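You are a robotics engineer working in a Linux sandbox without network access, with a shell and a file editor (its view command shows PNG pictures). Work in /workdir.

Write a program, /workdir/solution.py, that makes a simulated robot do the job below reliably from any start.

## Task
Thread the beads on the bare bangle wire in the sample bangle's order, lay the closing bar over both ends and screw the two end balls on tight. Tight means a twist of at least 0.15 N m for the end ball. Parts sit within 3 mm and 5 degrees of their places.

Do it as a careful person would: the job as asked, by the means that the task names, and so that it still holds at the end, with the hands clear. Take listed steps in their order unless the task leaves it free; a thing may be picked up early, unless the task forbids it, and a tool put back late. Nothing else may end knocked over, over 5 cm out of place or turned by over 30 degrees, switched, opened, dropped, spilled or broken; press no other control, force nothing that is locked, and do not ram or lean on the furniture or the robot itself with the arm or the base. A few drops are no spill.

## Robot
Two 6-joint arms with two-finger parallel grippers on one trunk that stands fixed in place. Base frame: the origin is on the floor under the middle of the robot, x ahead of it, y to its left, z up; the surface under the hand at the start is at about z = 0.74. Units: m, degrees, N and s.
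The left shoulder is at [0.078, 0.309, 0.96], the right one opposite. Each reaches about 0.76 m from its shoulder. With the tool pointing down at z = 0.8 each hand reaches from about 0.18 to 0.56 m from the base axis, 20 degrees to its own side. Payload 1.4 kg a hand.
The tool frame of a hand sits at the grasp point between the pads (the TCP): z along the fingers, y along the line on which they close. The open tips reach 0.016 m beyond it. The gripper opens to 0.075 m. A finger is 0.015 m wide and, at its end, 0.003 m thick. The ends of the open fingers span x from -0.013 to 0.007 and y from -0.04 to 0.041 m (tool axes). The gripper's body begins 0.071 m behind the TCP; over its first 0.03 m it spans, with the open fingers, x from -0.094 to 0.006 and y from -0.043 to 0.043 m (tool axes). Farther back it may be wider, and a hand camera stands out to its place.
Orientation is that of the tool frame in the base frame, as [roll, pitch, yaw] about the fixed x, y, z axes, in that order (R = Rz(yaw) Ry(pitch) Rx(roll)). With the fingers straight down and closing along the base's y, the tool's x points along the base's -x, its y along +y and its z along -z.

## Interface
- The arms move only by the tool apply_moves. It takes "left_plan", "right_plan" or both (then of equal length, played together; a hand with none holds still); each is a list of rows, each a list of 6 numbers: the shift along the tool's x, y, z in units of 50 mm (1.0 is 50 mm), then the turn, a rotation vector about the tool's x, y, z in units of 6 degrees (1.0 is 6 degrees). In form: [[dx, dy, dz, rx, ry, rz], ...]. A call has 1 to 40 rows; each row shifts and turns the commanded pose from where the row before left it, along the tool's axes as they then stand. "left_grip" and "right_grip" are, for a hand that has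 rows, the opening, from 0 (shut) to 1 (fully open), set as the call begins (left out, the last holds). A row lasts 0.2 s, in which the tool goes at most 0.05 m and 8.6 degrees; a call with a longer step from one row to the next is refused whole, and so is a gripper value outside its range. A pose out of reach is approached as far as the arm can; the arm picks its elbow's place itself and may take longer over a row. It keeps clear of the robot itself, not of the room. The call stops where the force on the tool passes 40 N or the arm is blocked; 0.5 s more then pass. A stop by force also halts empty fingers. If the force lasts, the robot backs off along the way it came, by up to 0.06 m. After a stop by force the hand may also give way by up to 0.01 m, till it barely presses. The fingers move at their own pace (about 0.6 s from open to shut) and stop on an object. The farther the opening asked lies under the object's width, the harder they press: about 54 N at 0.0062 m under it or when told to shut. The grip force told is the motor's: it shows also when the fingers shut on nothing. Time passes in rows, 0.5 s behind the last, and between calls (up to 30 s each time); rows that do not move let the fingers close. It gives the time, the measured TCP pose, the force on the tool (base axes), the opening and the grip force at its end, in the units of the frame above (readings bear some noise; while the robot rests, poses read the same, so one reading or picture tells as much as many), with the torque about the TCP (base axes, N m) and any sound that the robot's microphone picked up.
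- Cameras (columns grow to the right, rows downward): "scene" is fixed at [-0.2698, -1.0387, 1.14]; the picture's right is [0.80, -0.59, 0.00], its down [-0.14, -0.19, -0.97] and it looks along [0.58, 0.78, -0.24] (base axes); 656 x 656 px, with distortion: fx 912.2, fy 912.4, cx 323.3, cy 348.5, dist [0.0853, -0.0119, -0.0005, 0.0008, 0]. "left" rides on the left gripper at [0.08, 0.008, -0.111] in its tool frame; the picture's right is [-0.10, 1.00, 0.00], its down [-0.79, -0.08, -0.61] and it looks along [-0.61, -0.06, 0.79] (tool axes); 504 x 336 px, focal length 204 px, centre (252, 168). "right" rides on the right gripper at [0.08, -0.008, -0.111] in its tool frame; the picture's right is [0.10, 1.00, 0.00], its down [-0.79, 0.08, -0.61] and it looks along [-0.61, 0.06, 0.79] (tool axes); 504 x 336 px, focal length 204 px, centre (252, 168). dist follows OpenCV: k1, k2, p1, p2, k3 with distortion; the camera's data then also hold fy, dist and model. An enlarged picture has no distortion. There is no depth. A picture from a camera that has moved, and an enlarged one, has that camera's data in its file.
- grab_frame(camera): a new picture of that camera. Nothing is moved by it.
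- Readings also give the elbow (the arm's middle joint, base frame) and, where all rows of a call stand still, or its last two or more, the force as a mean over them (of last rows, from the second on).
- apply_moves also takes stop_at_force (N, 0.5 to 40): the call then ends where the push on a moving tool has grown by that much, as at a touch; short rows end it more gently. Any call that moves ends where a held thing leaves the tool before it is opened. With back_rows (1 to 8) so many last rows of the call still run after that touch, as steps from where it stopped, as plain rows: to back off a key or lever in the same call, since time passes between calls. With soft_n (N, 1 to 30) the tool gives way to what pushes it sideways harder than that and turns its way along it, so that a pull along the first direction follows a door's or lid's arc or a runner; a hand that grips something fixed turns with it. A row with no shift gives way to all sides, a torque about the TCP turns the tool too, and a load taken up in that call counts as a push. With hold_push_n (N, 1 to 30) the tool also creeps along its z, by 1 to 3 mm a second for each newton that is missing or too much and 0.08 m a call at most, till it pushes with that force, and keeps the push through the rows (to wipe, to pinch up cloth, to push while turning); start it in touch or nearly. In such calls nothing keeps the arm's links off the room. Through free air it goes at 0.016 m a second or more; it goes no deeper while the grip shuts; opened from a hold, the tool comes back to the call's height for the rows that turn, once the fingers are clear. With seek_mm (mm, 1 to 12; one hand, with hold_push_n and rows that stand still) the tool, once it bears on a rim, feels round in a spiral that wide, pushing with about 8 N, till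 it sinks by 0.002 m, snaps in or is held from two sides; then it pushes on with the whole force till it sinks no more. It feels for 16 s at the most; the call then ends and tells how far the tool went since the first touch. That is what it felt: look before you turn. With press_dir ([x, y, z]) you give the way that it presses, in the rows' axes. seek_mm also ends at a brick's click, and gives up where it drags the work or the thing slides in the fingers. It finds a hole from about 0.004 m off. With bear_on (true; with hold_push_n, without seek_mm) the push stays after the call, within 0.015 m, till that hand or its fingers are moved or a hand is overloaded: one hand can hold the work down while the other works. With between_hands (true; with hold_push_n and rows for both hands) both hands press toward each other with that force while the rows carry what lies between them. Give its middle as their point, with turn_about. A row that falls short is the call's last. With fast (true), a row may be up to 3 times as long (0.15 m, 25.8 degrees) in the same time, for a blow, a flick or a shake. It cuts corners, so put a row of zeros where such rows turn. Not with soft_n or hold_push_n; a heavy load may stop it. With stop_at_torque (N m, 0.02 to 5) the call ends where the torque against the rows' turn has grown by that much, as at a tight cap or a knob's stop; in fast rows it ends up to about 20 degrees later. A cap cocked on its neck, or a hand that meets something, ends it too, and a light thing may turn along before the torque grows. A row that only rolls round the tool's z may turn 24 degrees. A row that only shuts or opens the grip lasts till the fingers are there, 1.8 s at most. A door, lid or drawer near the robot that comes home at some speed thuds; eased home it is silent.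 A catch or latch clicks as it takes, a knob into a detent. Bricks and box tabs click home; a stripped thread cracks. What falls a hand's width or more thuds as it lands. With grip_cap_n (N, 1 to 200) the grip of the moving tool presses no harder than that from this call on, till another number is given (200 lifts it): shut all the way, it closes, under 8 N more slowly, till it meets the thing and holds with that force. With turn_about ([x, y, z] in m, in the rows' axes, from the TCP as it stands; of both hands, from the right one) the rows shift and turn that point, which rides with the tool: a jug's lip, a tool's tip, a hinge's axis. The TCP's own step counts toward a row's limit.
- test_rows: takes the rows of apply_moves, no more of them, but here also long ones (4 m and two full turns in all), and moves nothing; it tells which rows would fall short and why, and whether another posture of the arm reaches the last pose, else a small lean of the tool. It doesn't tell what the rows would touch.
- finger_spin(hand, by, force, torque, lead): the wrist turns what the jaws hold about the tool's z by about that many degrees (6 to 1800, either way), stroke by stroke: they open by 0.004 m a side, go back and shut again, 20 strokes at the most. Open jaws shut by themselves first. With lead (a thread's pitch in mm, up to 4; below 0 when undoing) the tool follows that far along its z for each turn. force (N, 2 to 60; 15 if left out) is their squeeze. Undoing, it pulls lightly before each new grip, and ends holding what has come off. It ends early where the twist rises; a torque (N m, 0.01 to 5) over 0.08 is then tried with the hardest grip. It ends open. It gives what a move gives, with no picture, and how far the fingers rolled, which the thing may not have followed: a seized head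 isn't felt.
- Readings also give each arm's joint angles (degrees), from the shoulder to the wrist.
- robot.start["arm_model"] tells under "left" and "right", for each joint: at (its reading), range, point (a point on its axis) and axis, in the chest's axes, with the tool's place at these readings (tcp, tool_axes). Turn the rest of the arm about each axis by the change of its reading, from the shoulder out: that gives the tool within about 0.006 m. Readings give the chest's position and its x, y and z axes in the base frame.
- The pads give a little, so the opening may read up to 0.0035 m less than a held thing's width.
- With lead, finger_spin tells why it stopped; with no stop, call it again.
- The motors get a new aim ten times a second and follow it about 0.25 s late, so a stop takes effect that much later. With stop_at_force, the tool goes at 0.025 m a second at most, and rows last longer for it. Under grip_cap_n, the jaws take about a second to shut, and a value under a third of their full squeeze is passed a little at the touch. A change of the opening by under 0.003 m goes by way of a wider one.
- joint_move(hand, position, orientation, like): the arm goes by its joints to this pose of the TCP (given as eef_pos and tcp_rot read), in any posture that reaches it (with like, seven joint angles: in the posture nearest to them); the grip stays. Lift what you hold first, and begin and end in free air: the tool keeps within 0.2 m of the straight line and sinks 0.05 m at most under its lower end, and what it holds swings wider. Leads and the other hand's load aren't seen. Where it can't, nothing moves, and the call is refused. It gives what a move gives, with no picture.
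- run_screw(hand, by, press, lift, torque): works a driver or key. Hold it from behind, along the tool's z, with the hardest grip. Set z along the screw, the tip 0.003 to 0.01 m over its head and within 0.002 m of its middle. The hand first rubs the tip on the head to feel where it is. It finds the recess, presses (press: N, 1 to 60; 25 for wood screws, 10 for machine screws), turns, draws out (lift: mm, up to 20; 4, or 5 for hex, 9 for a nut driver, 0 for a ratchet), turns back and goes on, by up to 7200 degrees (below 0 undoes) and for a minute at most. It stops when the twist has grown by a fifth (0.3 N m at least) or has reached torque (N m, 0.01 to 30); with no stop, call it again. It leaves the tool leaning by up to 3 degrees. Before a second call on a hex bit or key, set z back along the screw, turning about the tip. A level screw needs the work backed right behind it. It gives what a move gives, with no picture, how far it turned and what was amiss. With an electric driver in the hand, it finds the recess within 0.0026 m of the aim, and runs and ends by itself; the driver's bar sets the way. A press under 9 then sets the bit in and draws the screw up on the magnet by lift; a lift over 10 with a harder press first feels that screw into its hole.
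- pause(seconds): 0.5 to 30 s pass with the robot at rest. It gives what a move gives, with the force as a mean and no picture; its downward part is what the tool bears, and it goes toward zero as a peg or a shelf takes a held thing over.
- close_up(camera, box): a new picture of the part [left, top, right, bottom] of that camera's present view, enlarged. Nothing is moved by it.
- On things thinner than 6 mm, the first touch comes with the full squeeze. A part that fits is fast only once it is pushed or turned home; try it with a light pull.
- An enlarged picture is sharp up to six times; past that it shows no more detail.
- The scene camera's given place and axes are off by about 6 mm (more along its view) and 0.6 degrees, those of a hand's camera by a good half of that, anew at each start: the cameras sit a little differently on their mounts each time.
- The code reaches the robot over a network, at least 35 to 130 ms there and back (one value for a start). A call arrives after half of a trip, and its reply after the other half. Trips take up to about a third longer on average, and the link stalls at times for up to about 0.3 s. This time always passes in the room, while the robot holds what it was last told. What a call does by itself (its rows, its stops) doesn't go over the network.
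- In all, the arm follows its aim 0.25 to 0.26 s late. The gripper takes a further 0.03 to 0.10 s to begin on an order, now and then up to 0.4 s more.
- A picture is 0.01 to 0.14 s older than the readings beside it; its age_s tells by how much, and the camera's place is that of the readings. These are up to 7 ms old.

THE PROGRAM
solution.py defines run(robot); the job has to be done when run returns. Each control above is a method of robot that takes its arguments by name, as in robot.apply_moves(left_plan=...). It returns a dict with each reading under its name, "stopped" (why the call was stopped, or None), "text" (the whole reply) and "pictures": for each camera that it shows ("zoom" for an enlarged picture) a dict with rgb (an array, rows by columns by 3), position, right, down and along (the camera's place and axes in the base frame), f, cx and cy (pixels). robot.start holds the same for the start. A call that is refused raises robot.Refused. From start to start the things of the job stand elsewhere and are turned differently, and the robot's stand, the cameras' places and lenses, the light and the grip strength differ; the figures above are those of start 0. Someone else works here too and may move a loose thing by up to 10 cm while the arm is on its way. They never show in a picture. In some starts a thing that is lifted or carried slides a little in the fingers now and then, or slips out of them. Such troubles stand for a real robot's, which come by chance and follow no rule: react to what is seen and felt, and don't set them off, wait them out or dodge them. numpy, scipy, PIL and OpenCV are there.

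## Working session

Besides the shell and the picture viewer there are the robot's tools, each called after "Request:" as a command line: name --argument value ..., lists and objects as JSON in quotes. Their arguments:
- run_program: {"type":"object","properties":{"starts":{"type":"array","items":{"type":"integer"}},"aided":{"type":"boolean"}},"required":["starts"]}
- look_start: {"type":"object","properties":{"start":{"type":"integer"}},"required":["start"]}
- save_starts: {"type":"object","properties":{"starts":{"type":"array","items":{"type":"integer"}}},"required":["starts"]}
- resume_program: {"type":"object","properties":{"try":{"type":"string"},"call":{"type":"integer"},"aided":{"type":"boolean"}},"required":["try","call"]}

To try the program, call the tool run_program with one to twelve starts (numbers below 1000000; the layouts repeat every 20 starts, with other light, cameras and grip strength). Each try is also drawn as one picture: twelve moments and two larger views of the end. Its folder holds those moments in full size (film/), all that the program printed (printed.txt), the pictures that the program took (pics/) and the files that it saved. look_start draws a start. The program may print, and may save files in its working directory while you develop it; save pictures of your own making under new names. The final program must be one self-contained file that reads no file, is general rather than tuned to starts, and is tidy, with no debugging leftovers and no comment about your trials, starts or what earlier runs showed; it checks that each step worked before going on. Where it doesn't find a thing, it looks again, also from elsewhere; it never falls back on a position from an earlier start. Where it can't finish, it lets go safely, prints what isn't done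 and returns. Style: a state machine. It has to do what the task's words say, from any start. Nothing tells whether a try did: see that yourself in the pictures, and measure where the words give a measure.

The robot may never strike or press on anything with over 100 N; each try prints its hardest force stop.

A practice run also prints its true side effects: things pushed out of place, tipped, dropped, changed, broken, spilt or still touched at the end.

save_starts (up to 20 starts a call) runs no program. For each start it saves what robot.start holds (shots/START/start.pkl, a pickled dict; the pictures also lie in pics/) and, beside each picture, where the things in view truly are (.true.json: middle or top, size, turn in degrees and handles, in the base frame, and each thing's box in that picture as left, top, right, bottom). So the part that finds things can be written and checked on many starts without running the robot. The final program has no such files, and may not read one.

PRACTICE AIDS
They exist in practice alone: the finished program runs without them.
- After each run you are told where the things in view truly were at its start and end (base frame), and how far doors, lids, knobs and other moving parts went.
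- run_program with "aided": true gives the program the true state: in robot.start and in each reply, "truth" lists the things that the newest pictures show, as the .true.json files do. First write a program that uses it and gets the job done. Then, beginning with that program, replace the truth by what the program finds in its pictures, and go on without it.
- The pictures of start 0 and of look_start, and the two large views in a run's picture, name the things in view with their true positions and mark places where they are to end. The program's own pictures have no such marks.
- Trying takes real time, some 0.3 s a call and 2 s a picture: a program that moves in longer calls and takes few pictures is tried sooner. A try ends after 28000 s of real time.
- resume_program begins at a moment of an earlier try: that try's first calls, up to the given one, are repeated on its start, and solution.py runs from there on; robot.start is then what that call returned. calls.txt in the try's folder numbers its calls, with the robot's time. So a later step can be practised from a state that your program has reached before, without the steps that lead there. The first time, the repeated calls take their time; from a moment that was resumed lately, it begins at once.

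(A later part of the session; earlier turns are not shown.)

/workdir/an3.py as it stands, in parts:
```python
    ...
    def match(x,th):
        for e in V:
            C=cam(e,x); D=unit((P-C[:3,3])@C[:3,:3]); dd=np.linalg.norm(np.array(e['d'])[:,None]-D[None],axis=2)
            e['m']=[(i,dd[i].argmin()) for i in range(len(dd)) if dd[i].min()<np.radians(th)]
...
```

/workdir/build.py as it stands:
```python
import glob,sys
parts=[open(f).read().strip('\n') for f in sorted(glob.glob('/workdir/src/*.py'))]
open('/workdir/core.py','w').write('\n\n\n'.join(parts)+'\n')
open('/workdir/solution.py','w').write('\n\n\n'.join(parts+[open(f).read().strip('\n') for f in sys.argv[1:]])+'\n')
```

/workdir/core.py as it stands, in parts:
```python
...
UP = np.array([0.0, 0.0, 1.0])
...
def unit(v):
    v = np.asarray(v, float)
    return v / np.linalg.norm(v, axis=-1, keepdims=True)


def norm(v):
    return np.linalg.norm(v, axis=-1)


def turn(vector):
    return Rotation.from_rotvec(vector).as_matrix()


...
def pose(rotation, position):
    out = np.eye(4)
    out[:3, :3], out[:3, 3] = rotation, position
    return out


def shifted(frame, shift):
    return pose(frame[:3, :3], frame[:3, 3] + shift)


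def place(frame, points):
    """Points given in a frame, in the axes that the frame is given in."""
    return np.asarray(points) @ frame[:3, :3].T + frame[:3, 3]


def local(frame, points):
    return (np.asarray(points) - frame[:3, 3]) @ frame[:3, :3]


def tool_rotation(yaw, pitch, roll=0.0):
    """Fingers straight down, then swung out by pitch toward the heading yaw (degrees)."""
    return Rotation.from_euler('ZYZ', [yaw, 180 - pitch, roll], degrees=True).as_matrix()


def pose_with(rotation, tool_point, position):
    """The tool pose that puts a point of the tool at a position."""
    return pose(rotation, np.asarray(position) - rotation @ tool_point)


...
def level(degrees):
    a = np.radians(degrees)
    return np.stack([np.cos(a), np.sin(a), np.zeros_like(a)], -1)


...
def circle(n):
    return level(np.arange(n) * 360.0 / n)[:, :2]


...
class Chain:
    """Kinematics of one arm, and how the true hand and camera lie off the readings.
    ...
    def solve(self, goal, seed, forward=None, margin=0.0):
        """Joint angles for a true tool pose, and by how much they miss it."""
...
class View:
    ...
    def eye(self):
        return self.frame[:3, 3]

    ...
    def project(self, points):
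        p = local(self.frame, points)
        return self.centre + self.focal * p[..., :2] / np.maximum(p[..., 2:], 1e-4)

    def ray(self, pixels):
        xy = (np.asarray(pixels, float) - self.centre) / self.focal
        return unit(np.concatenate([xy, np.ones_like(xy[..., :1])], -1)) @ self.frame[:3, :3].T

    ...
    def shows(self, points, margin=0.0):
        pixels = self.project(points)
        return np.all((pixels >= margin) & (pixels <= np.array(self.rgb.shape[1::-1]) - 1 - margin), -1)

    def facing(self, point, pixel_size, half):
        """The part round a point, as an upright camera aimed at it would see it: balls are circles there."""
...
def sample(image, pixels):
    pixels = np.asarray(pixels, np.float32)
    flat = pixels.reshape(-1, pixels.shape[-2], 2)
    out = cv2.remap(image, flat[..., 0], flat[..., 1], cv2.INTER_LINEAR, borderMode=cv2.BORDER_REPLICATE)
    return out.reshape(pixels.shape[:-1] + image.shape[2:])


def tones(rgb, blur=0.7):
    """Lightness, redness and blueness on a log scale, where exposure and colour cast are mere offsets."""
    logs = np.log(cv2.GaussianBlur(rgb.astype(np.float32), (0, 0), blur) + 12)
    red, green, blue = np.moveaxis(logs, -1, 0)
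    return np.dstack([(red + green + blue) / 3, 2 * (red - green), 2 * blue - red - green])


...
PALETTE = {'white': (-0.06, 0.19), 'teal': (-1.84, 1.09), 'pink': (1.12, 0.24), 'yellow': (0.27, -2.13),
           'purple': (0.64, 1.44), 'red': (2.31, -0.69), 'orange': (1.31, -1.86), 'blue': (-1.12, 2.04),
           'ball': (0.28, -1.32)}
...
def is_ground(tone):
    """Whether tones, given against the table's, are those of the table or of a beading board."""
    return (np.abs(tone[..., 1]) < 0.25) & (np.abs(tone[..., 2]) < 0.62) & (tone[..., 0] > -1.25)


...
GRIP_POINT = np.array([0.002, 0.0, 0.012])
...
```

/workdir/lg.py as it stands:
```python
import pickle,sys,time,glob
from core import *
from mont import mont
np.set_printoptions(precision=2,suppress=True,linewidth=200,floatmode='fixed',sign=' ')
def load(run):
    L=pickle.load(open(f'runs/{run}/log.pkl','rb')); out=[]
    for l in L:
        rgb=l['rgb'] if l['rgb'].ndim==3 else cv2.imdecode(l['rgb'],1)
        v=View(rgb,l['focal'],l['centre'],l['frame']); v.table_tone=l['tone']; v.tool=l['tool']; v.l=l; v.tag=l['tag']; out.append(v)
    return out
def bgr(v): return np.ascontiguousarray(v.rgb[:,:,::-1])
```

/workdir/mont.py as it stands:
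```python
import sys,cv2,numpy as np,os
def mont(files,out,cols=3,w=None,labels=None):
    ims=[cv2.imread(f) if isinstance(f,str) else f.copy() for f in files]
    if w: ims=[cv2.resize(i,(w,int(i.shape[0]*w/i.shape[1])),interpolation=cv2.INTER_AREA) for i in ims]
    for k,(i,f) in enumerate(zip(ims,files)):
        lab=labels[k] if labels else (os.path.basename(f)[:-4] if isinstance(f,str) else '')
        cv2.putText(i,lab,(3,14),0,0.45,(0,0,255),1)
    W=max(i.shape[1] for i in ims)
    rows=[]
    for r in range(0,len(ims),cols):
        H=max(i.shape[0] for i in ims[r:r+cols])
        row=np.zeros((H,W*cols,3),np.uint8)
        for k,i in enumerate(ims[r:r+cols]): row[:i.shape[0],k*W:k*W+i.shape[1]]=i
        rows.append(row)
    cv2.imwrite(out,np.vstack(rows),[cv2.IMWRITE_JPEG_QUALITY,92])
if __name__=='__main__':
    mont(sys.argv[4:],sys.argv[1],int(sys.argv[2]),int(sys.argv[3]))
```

View /workdir/tmp/a.jpg

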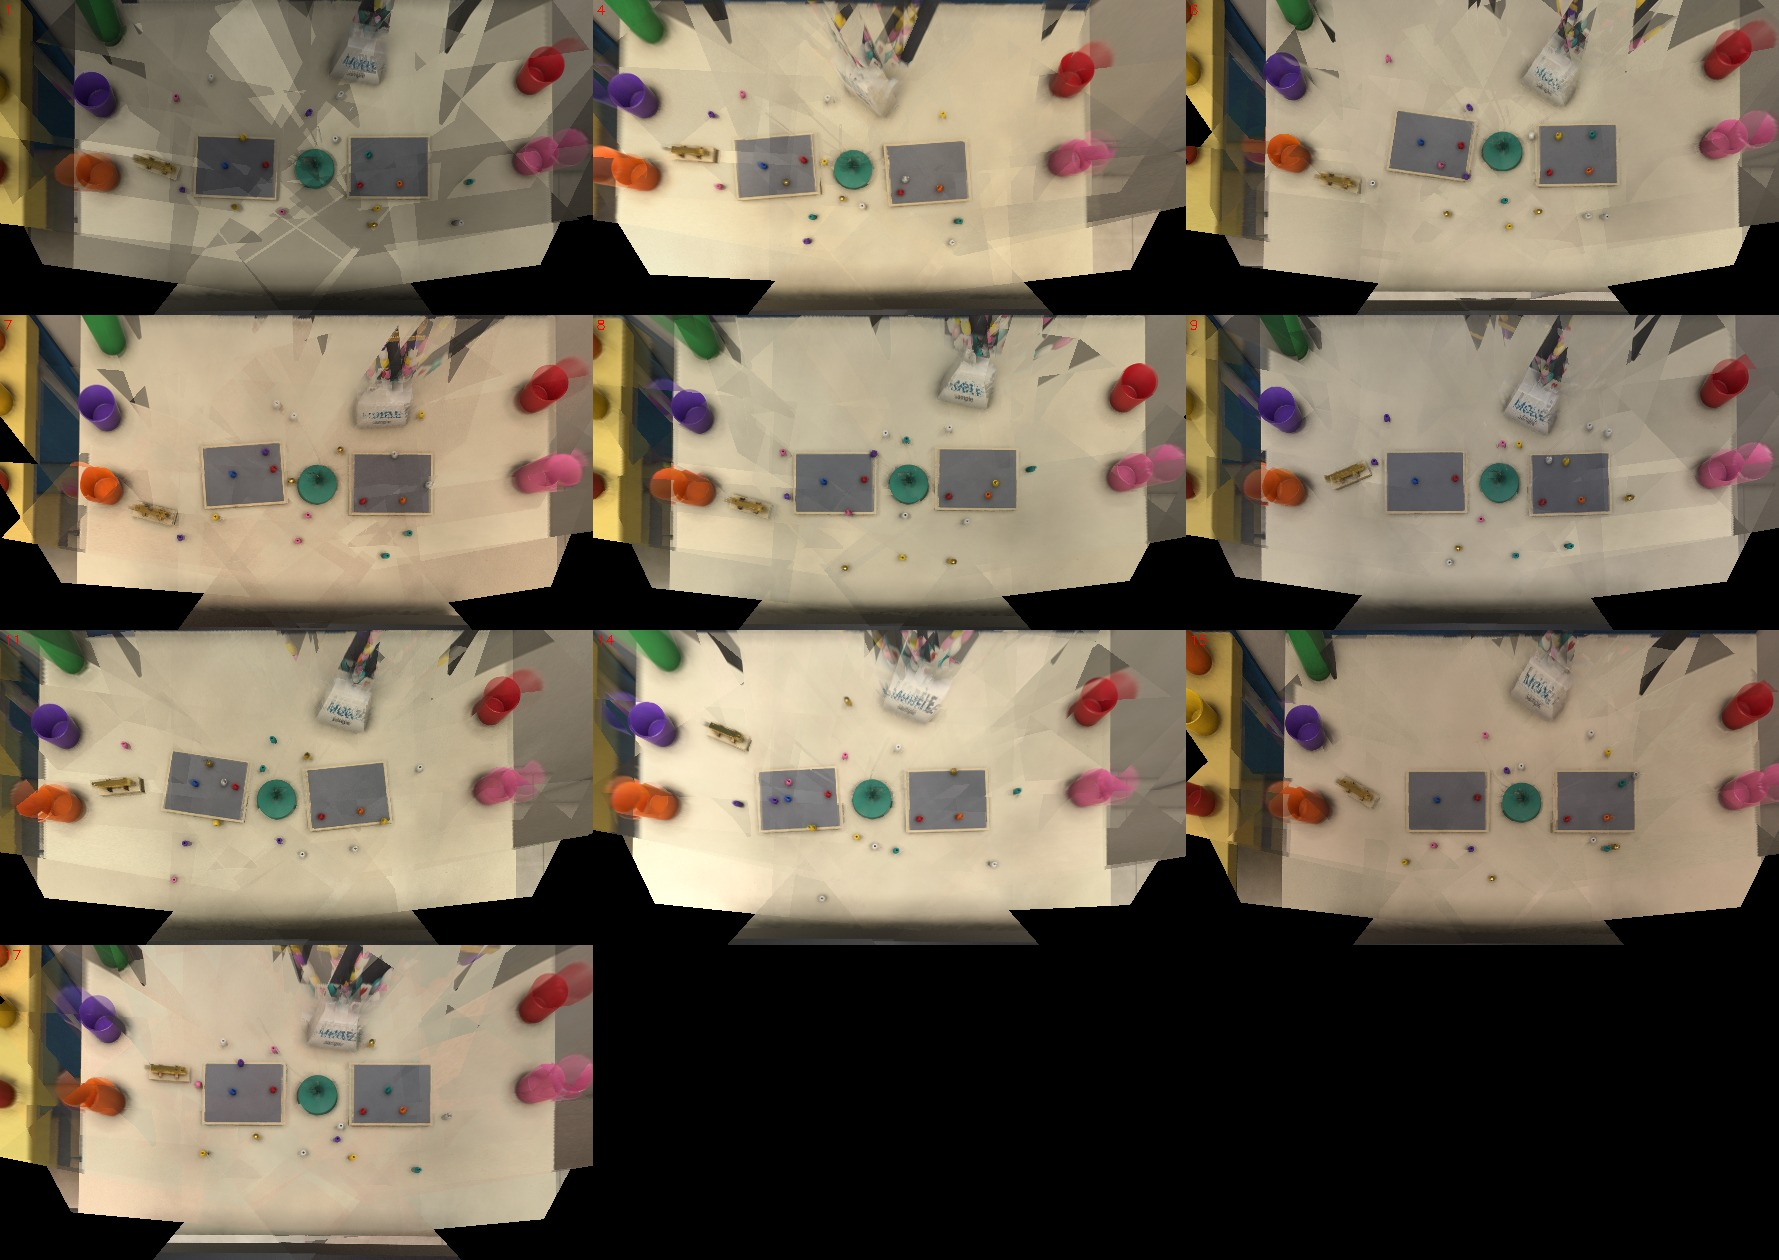

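```bash
cd /workdir && cat > an10.py <<'EOF'
from lg import *
def grid(z,res=0.002,x=(0.1,0.95),y=(-0.8,0.8)):
    xs=np.arange(x[1],x[0],-res); ys=np.arange(y[1],y[0],-res)
    return np.stack([*np.meshgrid(xs,ys,indexing='ij'),np.full((len(xs),len(ys)),z)],-1)
def share(V,test,z,res):
    P=grid(z,res); a=0;n=0
    for v in V:
        m=test(tones(v.rgb)-v.table_tone).astype(np.float32); s=v.shows(P); a=a+sample(m,v.project(P))*s; n=n+s
    return a/np.maximum(n,2)
ims=[];lab=[];cr=[]
for s in (1,4,6,7,8,9,11,14,15,17):
    tr,ch,V,S=pickle.load(open(f'tmp/cal_{s}.pkl','rb')); r=0.0036
    a=share(V,lambda t:~is_ground(t),0.76,r); b=share(V,lambda t:(t[...,0]<-0.8)&(norm(t[...,1:]-[0,0.3])<0.5),0.905,r); c=share(V,lambda t:(t[...,0]<-0.15)&(norm(t[...,1:]-[-0.05,0.42])<0.2),0.747,r)
    ims.append((np.dstack([c,a,b**3])*255).astype(np.uint8)); lab.append(str(s))
mont(ims,'tmp/b.jpg',4,None,lab)
ims=[]
for s,X in ((4,(0.72,0.04)),(7,(0.71,-0.24)),(1,(0.77,-0.17))):
    tr,ch,V,S=pickle.load(open(f'tmp/cal_{s}.pkl','rb')); X=np.r_[X,0.83]
    W=sorted([v for v in V if v.shows(X,60)],key=lambda v:norm(v.eye-X))[:6]
    ims+=[bgr(v.facing(X,0.0008,147)) for v in W]
mont(ims,'tmp/c.jpg',6)
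mont(['tmp/b.jpg','tmp/c.jpg'],'tmp/a.jpg',1)
EOF
python3 an10.py 2>&1|tail
```

```text
(no output)
```

View /workdir/tmp/a.jpg

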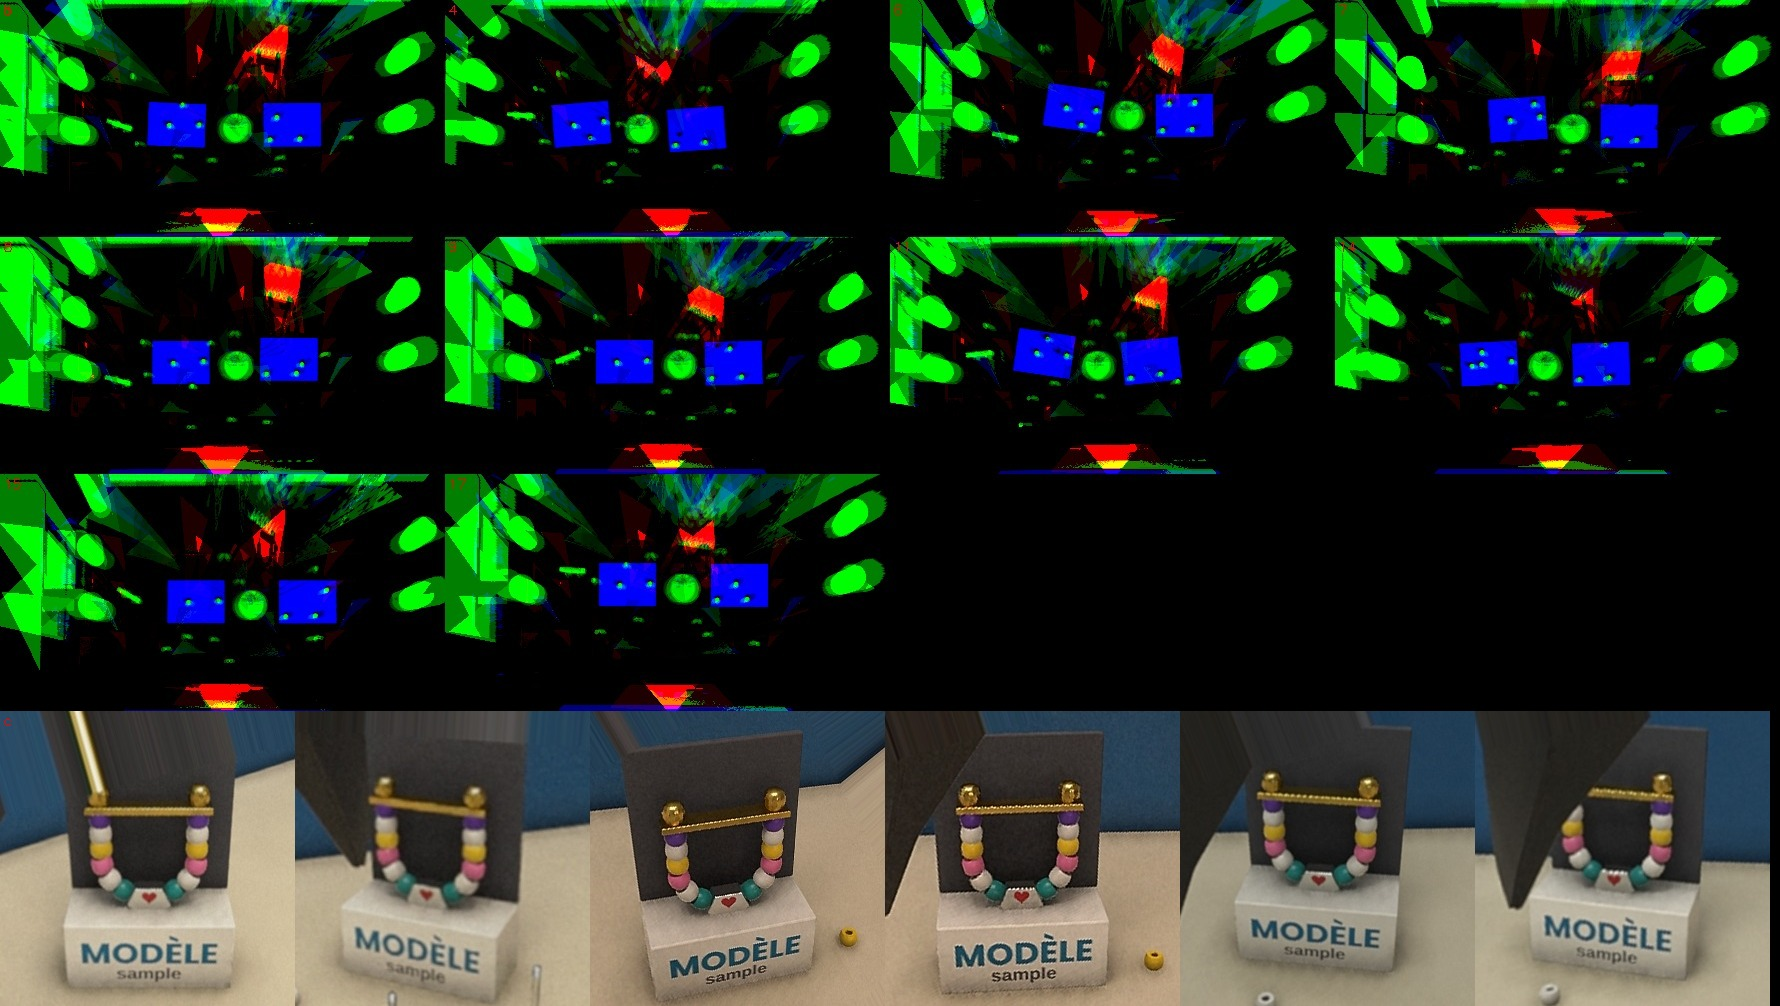

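```bash
cd /workdir && cat > an11.py <<'EOF'
from lg import *
from scipy import ndimage as ni
for s,X in ((4,(0.72,0.04)),(7,(0.71,-0.24)),(17,(0.72,-0.1))):
    tr,ch,V,S=pickle.load(open(f'tmp/cal_{s}.pkl','rb')); X=np.r_[X,0.83]
    W=[v for v in V if v.shows(X,20)]
    P=np.stack(np.meshgrid(*[np.arange(-.07,.07,.002)]*3,indexing='ij'),-1)+X
    print(s,len(W))
    for name in ('red','teal','pink','yellow','purple'):
        a=0
        for v in W:
            t=tones(v.rgb)-v.table_tone; m=(norm(t[...,1:]-PALETTE[name])<0.35*norm(PALETTE[name])).astype(np.float32)
            m=cv2.GaussianBlur(m,(0,0),0.003*v.focal/local(v.frame,X)[2]); a=a+sample(m,v.project(P))*v.shows(P)
        pk=np.argwhere((a==ni.maximum_filter(a,9))&(a>0.75*a.max()))
        print('  ',name,[(np.round(P[tuple(k)]*1e3).tolist(),round(float(a[tuple(k)]),1)) for k in pk][:3])
    # stand
    for z in (0.745,0.75,0.755,0.76):
        G=np.stack(np.meshgrid(np.arange(.4,.6,.001),np.arange(-.2,.25,.001),[z],indexing='ij'),-1)[:,:,0]; a=n=0
        for v in V:
            t=tones(v.rgb)-v.table_tone; sh=v.shows(G); a=a+sample((t[...,1]<-0.9).astype(np.float32),v.project(G))*sh; n=n+sh
        f=a/np.maximum(n,1); print('   z',z,[np.round(np.r_[c,r]*1e3,1).tolist() for c,r in [cv2.minEnclosingCircle(G[f>th][:,:2].astype(np.float32)) for th in (.6,.85)]])
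EOF
python3 an11.py
```

```text
4 7
   red [([654.0, 94.0, 846.0], 0.3), ([666.0, 84.0, 836.0], 0.3), ([698.0, 56.0, 810.0], 0.4)]
   teal [([686.0, 44.0, 818.0], 2.4), ([714.0, 70.0, 814.0], 2.2)]
   pink [([684.0, 24.0, 830.0], 6.2), ([730.0, 78.0, 832.0], 4.7)]
   yellow [([682.0, 22.0, 884.0], 5.8), ([684.0, 24.0, 844.0], 5.7)]
   purple [([684.0, 24.0, 868.0], 4.3)]
   z 0.745 [[496.1, 98.9, 51.6], [496.2, 99.5, 51.0]]
   z 0.75 [[493.4, 98.9, 51.4], [493.6, 98.8, 50.2]]
   z 0.755 [[490.4, 99.7, 50.9], [490.1, 99.0, 48.7]]
   z 0.76 [[487.3, 100.3, 50.3], [486.6, 95.5, 46.7]]
7 5
   red [([682.0, -228.0, 810.0], 1.7)]
   teal [([684.0, -246.0, 816.0], 3.9), ([686.0, -210.0, 814.0], 4.1)]
   pink [([686.0, -262.0, 836.0], 3.6), ([686.0, -192.0, 834.0], 3.5)]
   yellow [([688.0, -264.0, 848.0], 3.5)]
   purple [([686.0, -264.0, 874.0], 2.4), ([688.0, -192.0, 872.0], 2.2)]
   z 0.745 [[508.5, 35.0, 144.0], [506.5, 34.0, 141.0]]
   z 0.75 [[506.0, 35.5, 143.1], [502.0, 36.0, 142.2]]
   z 0.755 [[503.0, 37.0, 141.3], [502.0, 38.0, 139.4]]
   z 0.76 [[510.0, 34.5, 141.8], [501.7, 37.4, 133.6]]
17 8
   red [([706.0, -100.0, 810.0], 1.6)]
   teal [([704.0, -118.0, 816.0], 6.4), ([710.0, -82.0, 816.0], 6.4)]
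   pink [([706.0, -138.0, 834.0], 6.3), ([716.0, -64.0, 834.0], 6.3)]
   yellow [([706.0, -136.0, 848.0], 5.8), ([716.0, -64.0, 848.0], 5.8)]
   purple [([716.0, -64.0, 872.0], 5.5)]
   z 0.745 [[551.5, 35.5, 142.9], [548.9, -56.1, 51.4]]
   z 0.75 [[552.0, 35.0, 143.2], [547.5, 36.0, 142.2]]
   z 0.755 [[545.5, 35.0, 143.5], [548.0, 38.5, 139.7]]
   z 0.76 [[543.5, 34.0, 143.2], [545.0, 38.5, 134.7]]
```

```bash
cd /workdir && cat > an8.py <<'EOF'
from lg import *
L=load('007_start9')
ims=[]
for i in (34,36,38,41,47):
    v=L[i]; g=cv2.GaussianBlur(np.abs(cv2.Sobel(v.rgb[:,:,2].astype(np.float32),-1,0,1)),(0,0),10); g[:,:380]=0; r,c=np.unravel_index(g.argmax(),g.shape)
    X=v.eye+v.ray([c,r])*0.145
    p=v.facing(X,0.00004,175); ims.append(bgr(p)); print(i,np.degrees(np.arcsin(-unit(X-v.eye)[2])))
for i in (40,44,15,19,23): ims.append(cv2.resize(bgr(L[i]),(351,351),interpolation=cv2.INTER_AREA))
mont(ims,'tmp/a.jpg',5)
EOF
python3 an8.py
```

```text
34 26.854675795089346
36 23.239584897204693
38 25.350140918066113
41 21.228132674866497
47 14.995925184778477
```

View /workdir/tmp/a.jpg

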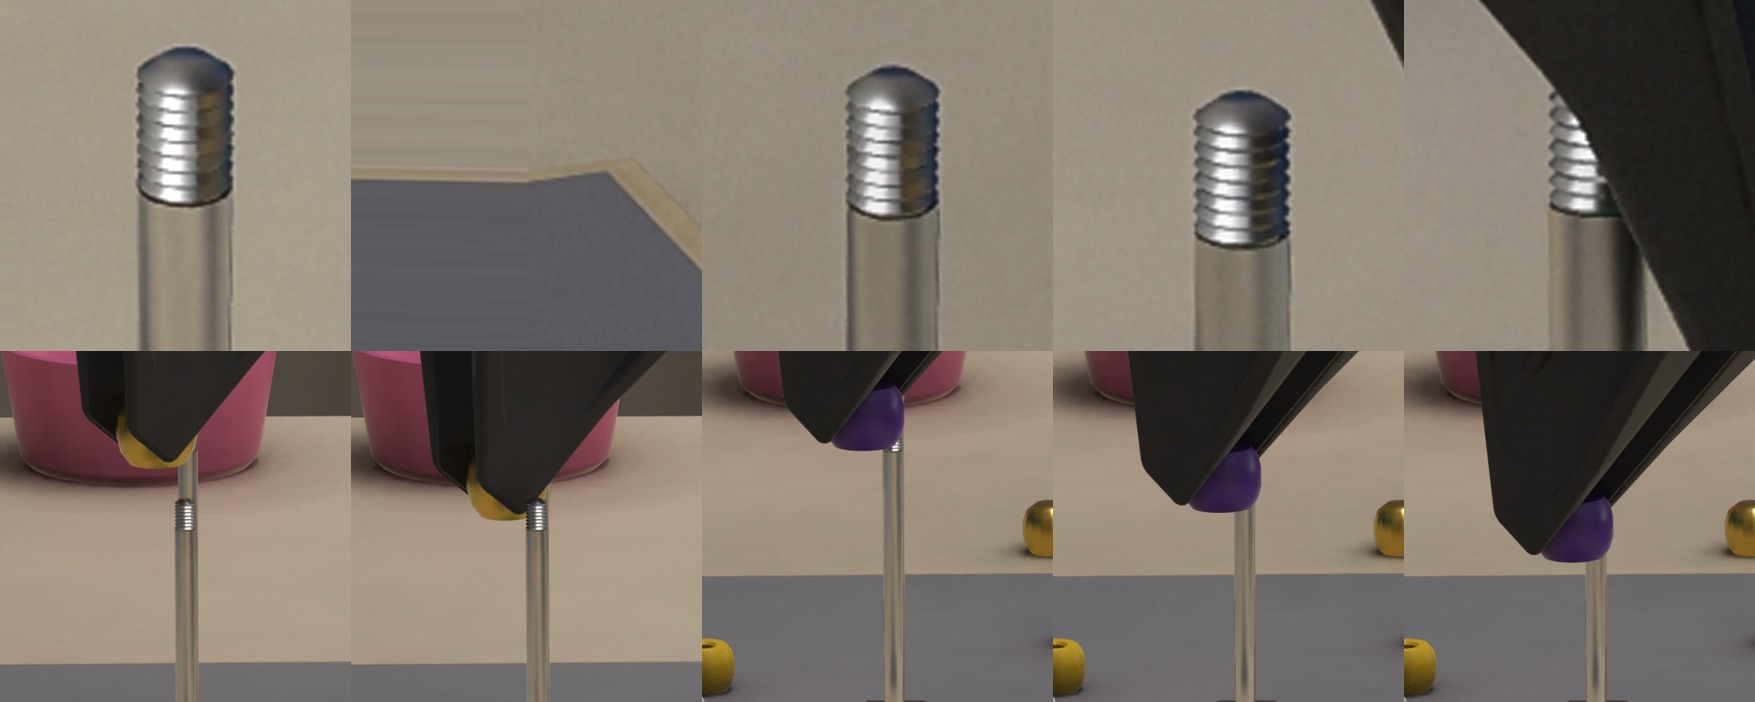

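```bash
cd /workdir && cat > src/35_shape.py <<'EOF'
# ---------------------------------------------------------------- exact shapes in close pictures

@dataclass(eq=False)
class Shape:
    """Points on the edges of a body, each with its direction and the normals of the two faces that meet there."""
    points: np.ndarray
    tangents: np.ndarray
    normals: np.ndarray
    sharp: np.ndarray

    @classmethod
    def of(cls, edges):
        columns = [np.broadcast_arrays(points, tangent, first, second, sharp) for points, tangent, first, second, sharp
                   in edges]
        points, tangents, first, second, sharp = (np.concatenate(c) for c in zip(*columns))
        return cls(points, unit(tangents), np.stack([first, second], 1), sharp[:, 0])

    def seen_from(self, eye):
        front = np.einsum('nij,nj->ni', self.normals, eye - self.points) > 0
        return np.where(self.sharp, front.any(1), front[:, 0] != front[:, 1])


def rim(radius, centre, normal):
    """The edge of an upright hole."""
    out = level(np.arange(0, 360, 10))
    return centre + radius * out, np.cross(UP, out), normal, normal, True


def lathe(profile, sharp):
    """The edges of a turned body. The profile gives radius and height in mm, from the bottom up."""
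    out = level(np.arange(0, 360, 6))
    before, after = (level(np.arange(0, 360, 6) + half) for half in (-3, 3))
    profile = np.array(profile) / 1000
    runs = np.diff(profile, axis=0)
    edges = []
    for i, ((r, h), (dr, dh)) in enumerate(zip(profile, runs)):
        if i:
            below = runs[i - 1, 1] * out - runs[i - 1, 0] * UP
            edges.append((r * out + h * UP, np.cross(UP, out), below, dh * out - dr * UP, i in sharp))
        count = round(dh / (0.09 * profile[:, 0].max()))
        for t in (np.arange(count) + 0.5) / max(count, 1):
            edges.append(((r + t * dr) * out + (h + t * dh) * UP, dr * out + dh * UP,
                          dh * before - dr * UP, dh * after - dr * UP, False))
    return edges


BEAD = Shape.of(lathe([(0, -6), (6.15, -6), (7.55, -3.7), (8, -1.3), (8, 1.3), (7.55, 3.7), (6.15, 6), (0, 6)], (1, 6))
                + [rim(0.00355, side * 0.006 * UP, side * UP) for side in (-1, 1)])
BALL = Shape.of(lathe([(0, -7.5), (5.2, -7.5), (7.2, -4.2), (7.8, -1.3), (7.8, 1.8), (6.8, 4.9), (3.8, 7.5), (0, 7.5)],
                      (1,)) + [rim(0.003, -0.0075 * UP, -UP)])
WIRE_END = Shape.of(lathe([(2, -12), (2, -6), (2, -0.8), (0.7, 0), (0, 0)], (1,)))


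@dataclass(eq=False)
class Fit:
    """Where one picture shows a body, and the share of its edges that the picture bears out."""
    frame: np.ndarray
    support: float
    view: View

    @property
    def position(self):
        return self.frame[:3, 3]

    @property
    def axis(self):
        return self.frame[:3, 2]


class Edges:
    """The edges that a picture shows round a point."""

    def __init__(self, view, point, reach, pixel_size=0.0001, hidden=None):
        self.view, self.hidden, self.pixel_size = view, hidden, pixel_size
        self.patch = view.facing(point, pixel_size, int(reach / pixel_size))
        image = tones(self.patch.rgb, max(1.2, 0.7 * self.patch.focal / view.focal)) * np.float32([1, 0.4, 0.4])
        self.slopes = [cv2.Sobel(image, -1, *order, scale=1 / 8) for order in ((1, 0), (0, 1))]
        self.maps = None

    def outline(self, shape, frame):
        """The visible edge points of a body: in space, in the patch, and their normals in the patch."""
        seen = shape.seen_from(local(frame, self.view.eye))
        points, tangents = place(frame, shape.points[seen]), shape.tangents[seen] @ frame[:3, :3].T
        if self.hidden:
            free = ~self.hidden(points, self.view.eye)
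            points, tangents = points[free], tangents[free]
        pixels = self.patch.project(points)
        along = unit(self.patch.project(points + 1e-5 * tangents) - pixels + 1e-12)
        return points, pixels, along[:, ::-1] * [1, -1]

    @staticmethod
    def strength(across, along):
        return np.maximum(across - along, 0) / (across + 0.012)

    def search(self, shape, frame, reach, slack=2):
        """The body shifted across the line of sight to where its outline matches best, and the match."""
        if self.maps is None:
            gx, gy = self.slopes
            slopes = [norm(gx * c + gy * s) for c, s in np.float32(circle(24)[:12])]
            self.maps = [cv2.blur(cv2.dilate(self.strength(slopes[k], slopes[k - 6]), None, iterations=slack), (3, 3))
                         for k in range(12)]
        _, pixels, normals = self.outline(shape, frame)
        span = int(reach / self.pixel_size)
        score = np.zeros((2 * span + 1,) * 2, np.float32)
        bins = np.round(np.arctan2(normals[:, 1], normals[:, 0]) * 12 / np.pi).astype(int) % 12
        for (u, v), k in zip(np.clip(np.round(pixels).astype(int), span, len(self.maps[0]) - span - 1), bins):
            score += self.maps[k][v - span:v + span + 1, u - span:u + span + 1]
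        _, best, _, where = cv2.minMaxLoc(score)
        scale = norm(frame[:3, 3] - self.view.eye) / self.patch.focal
        return shifted(frame, self.patch.frame[:3, :2] @ (np.array(where) - span) * scale), best / max(len(bins), 1)

    def misses(self, shape, frame, reach):
        """How far, in pixels, the picture's edges lie off the outline, how clear they are, and the derivatives."""
        points, pixels, normals = self.outline(shape, frame)
        if len(points) < 8:
            return np.zeros(1), np.zeros(1), np.zeros((1, 6))
        offsets = np.arange(-reach, reach + 0.1, 0.25)
        gx, gy = (sample(s, pixels[:, None] + normals[:, None] * offsets[:, None]) for s in self.slopes)
        c, s = normals.T[..., None, None]
        across, along = cv2.blur(norm(gx * c + gy * s), (5, 1)), norm(gy * c - gx * s)
        rows, best = np.arange(len(points)), across.argmax(1)
        clear = self.strength(across[rows, best], along[rows, best]) * (best > 0) * (best < len(offsets) - 1)
        pull = normals @ self.patch.frame[:3, :2].T
        sight = (points - self.view.eye) / local(self.patch.frame, points)[:, 2:]
        pull = pull - np.sum(pull * sight, 1, keepdims=True) * self.patch.frame[:3, 2]
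        pull *= self.patch.focal / local(self.patch.frame, points)[:, 2:]
        return offsets[best], clear, np.c_[pull, np.cross(points - frame[:3, 3], pull)]

    def fit(self, shape, frame, depth=0.01, tilt=0.01, spin=0.01):
        """Move the body till its outline lies on the picture's edges. The rest says how far off it may be."""
        sight, axis, moved = unit(frame[:3, 3] - self.view.eye), frame[:3, 2], np.zeros(6)
        prior = np.diag([1e4] * 3 + [np.radians(tilt) ** -2] * 3)
        prior[:3, :3] += np.outer(sight, sight) / depth ** 2
        prior[3:, 3:] += np.outer(axis, axis) * (np.radians(spin) ** -2 - np.radians(tilt) ** -2)
        for reach, scale in ((7, 4), (6, 3), (4, 2), (3, 1.2), (3, 0.8), (3, 0.8)):
            miss, clear, slope = self.misses(shape, frame, reach)
            weighted = slope.T * clear / (1 + (miss / scale) ** 2)
            step = np.linalg.solve(weighted @ slope + prior, weighted @ miss - prior @ moved)
            frame, moved = pose(turn(step[3:]) @ frame[:3, :3], frame[:3, 3] + step[:3]), moved + step
        return Fit(frame, float(np.mean((clear > 0.25) & (np.abs(miss) < 1.3))), self.view)
EOF
python3 build.py && cat >> lg.py <<'EOF'
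def overlay(E,fits,size=420,gain=1.3):
    im=np.clip(bgr(E.patch)*gain,0,255).astype(np.uint8); k=size/len(im); im=cv2.resize(im,(size,size),interpolation=cv2.INTER_CUBIC)
    for sh,fr in fits:
        for p in E.outline(sh,fr)[1]: cv2.circle(im,tuple(np.round(((p+.5)*k-.5)*16).astype(int).tolist()),8,(0,255,0),-1,cv2.LINE_AA,4)
    return im
EOF
cat > an8.py <<'EOF'
from lg import *
L=load('007_start9')
ims=[]
for i in (0,1,2,3,5,7,25,26,27,28,30,32):
    v=L[i]; X=v.l['X']; sh=BEAD if i<20 else BALL; t=time.time()
    E=Edges(v,X,0.018); fr,sc=E.search(sh,pose(np.eye(3),X),0.008); f=E.fit(sh,fr,tilt=5); f=E.fit(sh,f.frame,tilt=5)
    print(i,f'{sc:.2f} {f.support:.2f}',f.position*1e3,local(v.tool,f.position)*1e3,np.degrees(f.axis[:2]),round(time.time()-t,2))
    ims.append(overlay(Edges(v,f.position,0.0105),[(sh,f.frame)],300))
for i in (34,38,41):
    v=L[i]; g=cv2.GaussianBlur(np.abs(cv2.Sobel(v.rgb[:,:,2].astype(np.float32),-1,0,1)),(0,0),10); g[:,:380]=0; r,c=np.unravel_index(g.argmax(),g.shape)
    X=v.eye+v.ray([c,r])*0.15; sh=WIRE_END
    E=Edges(v,X,0.022); fr,sc=E.search(sh,pose(np.eye(3),X),0.008); f=E.fit(sh,fr)
    print(i,f'{sc:.2f} {f.support:.2f}',f.position*1e3); ims.append(overlay(Edges(v,f.position-.005*UP,0.008),[(sh,f.frame)],300))
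mont(ims,'tmp/a.jpg',6)
EOF
python3 an8.py
```

```text
0 0.81 0.86 [ 554.77  291.75  746.54] [20.16 -0.82 33.43] [ 0.42 -0.17] 0.09
1 0.84 0.80 [ 555.17  292.32  747.14] [ 8.42 -0.45 21.18] [ 0.42  0.01] 0.06
2 0.82 0.74 [ 553.09  291.87  747.47] [ 6.86 -0.26 11.46] [ 0.60 -0.07] 0.06
3 0.82 0.81 [ 553.12  292.24  747.47] [ 5.74 -0.10  8.07] [ 0.63 -0.04] 0.06
5 0.81 0.83 [ 552.69  292.06  747.72] [ 8.07  0.01  6.79] [ 0.90 -0.03] 0.06
7 0.75 0.86 [ 547.60  291.92  919.41] [ 8.49  0.05  6.20] [ 1.66 -0.04] 0.06
25 0.78 0.73 [ 450.67 -396.35  751.31] [23.14 -0.40 27.44] [ 4.53 -0.51] 0.06
26 0.83 0.69 [ 450.19 -396.18  751.33] [ 10.58   0.03  15.11] [ 3.59  0.27] 0.06
27 0.87 0.72 [ 450.23 -395.29  751.20] [  1.60   0.03  11.41] [ 2.94 -0.44] 0.06
28 0.86 0.67 [ 450.45 -394.75  751.18] [ 1.99  0.04  8.12] [ 3.19  0.28] 0.06
30 0.86 0.75 [ 450.76 -395.52  751.20] [ 8.08 -0.20  4.34] [ 3.38 -0.60] 0.06
32 0.75 0.58 [ 452.40 -396.69  919.94] [ 3.65 -0.15 12.17] [ 0.95 -0.12] 0.06
34 0.88 0.96 [497.28 -11.14 868.19]
38 0.86 0.95 [495.80 -12.38 868.56]
41 0.87 0.95 [496.93 -12.68 868.44]
```

View /workdir/tmp/a.jpg

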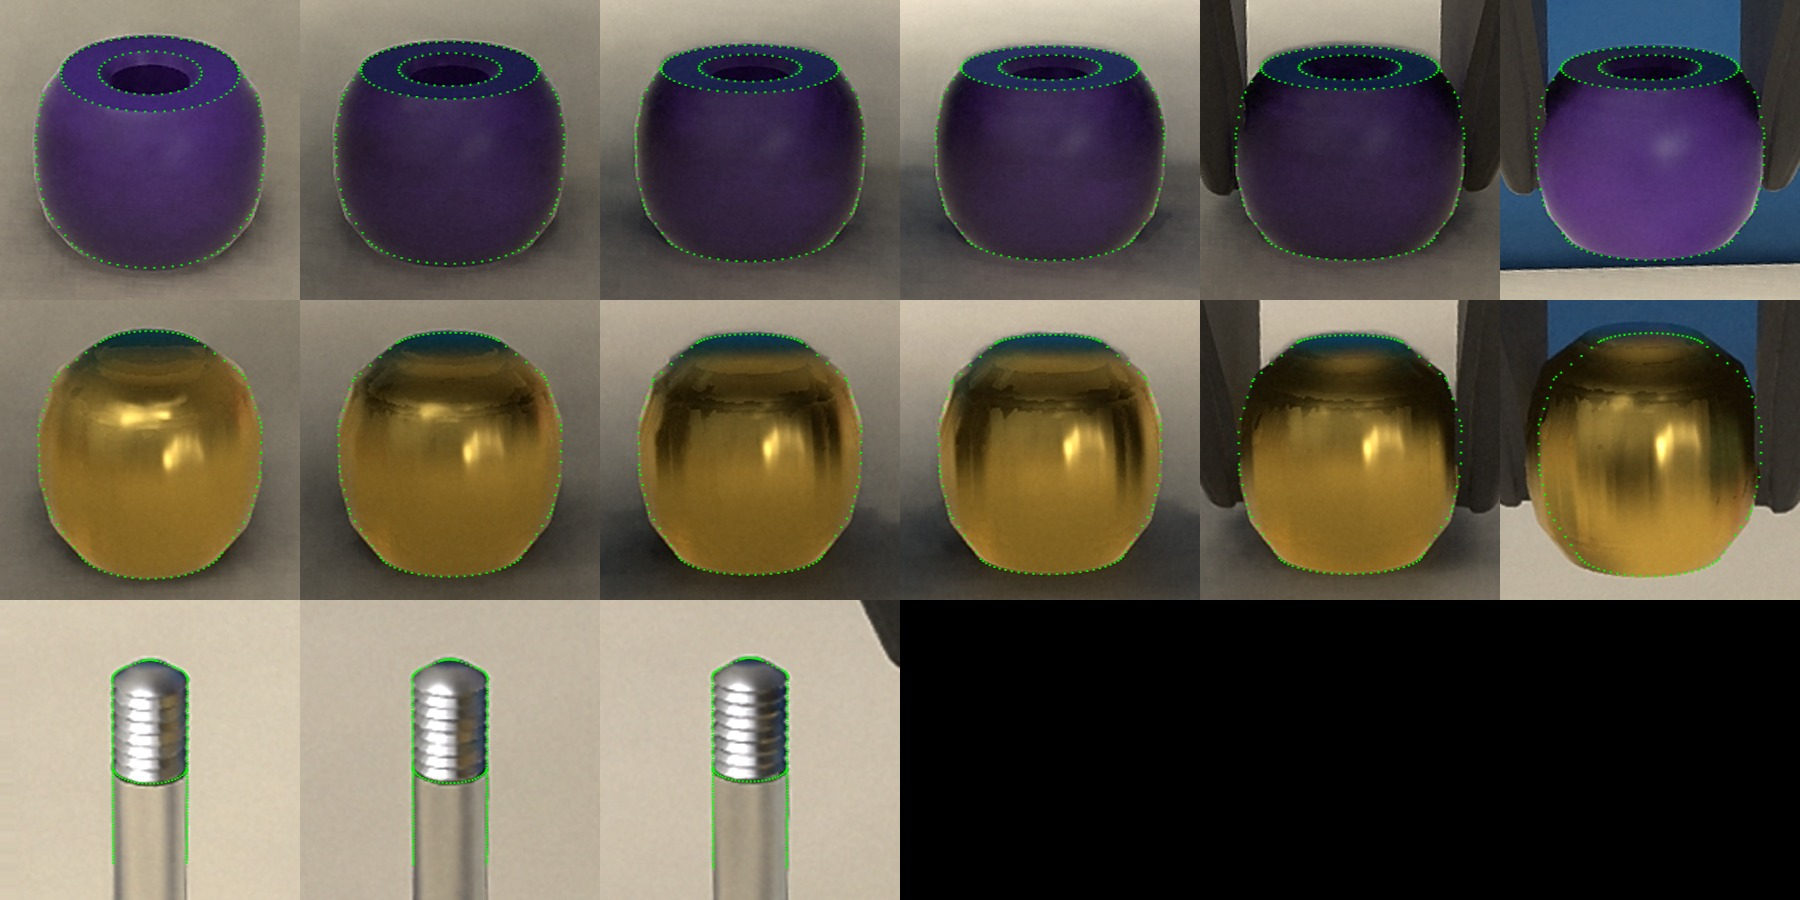

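```bash
cd /workdir && cat > an12.py <<'EOF'
from lg import *
s=pickle.load(open('shots/0/start.pkl','rb')); c=Chain(s,'left'); print(np.degrees(c.limits).T, np.degrees(c.zero)); print(c.points, c.axes)
def ok(p,d,z,dy=0):
    q0=c.zero.copy(); q0[0]-=0
    q,m=c.solve(pose_with(tool_rotation(dy,p),GRIP_POINT,[c.foot[0]+d,c.foot[1],z]),c.zero,margin=0.05); return m<2e-4,q
t=time.time(); ok(30,.5,.8); print(time.time()-t)
for p in (0,10,20,25,30,35,40,45,50,55):
    o=[]
    for z in (0.746,0.89,0.93):
        D=[d for d in np.arange(0.12,0.8,0.01) if ok(p,d,z)[0]]; o.append((round(min(D),2),round(max(D),2)) if D else None)
    Y=[[y for y in range(0,130,10) if ok(p,d,0.875,y)[0]][-1:] for d in (0.46,0.5,0.55,0.6)]
    print(p,np.ravel(o),Y)
EOF
python3 an12.py
```

```text
[[-148.00  -88.00    2.00  -88.00    2.00 -118.00]
 [ 173.00  118.00  175.00   88.00  178.00  118.00]] [-25.57   5.46  94.00  80.34  91.22 -25.47]
[[ 0.06  0.30  0.92]
 [ 0.08  0.31  0.96]
 [ 0.10  0.32  1.22]
 [ 0.33  0.43  1.24]
 [ 0.36  0.45  1.17]
 [ 0.33  0.43  1.13]] [[ 0.00  0.00 -1.00]
 [-0.43  0.90  0.00]
 [-0.43  0.90  0.00]
 [-0.43  0.90  0.00]
 [ 0.90  0.43  0.00]
 [ 0.01 -0.02  1.00]]
0.0033249855041503906
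0 [ 0.12  0.48  0.12  0.44  0.12  0.41] [[120], [110], [], []]
10 [ 0.12  0.53  0.12  0.49  0.12  0.47] [[110], [80], [], []]
20 [ 0.16  0.57  0.12  0.54  0.12  0.52] [[110], [80], [10], []]
25 [ 0.18  0.60  0.12  0.56  0.12  0.55] [[100], [80], [40], []]
30 [ 0.21  0.62  0.12  0.59  0.12  0.57] [[90], [80], [60], []]
35 [ 0.23  0.64  0.12  0.61  0.12  0.60] [[90], [80], [60], [30]]
40 [ 0.25  0.66  0.12  0.64  0.12  0.62] [[90], [80], [60], [40]]
45 [ 0.27  0.68  0.13  0.66  0.12  0.64] [[90], [80], [70], [50]]
50 [ 0.29  0.69  0.15  0.68  0.13  0.67] [[80], [80], [70], [50]]
55 [ 0.30  0.71  0.18  0.70  0.16  0.69] [[80], [80], [70], [60]]
```

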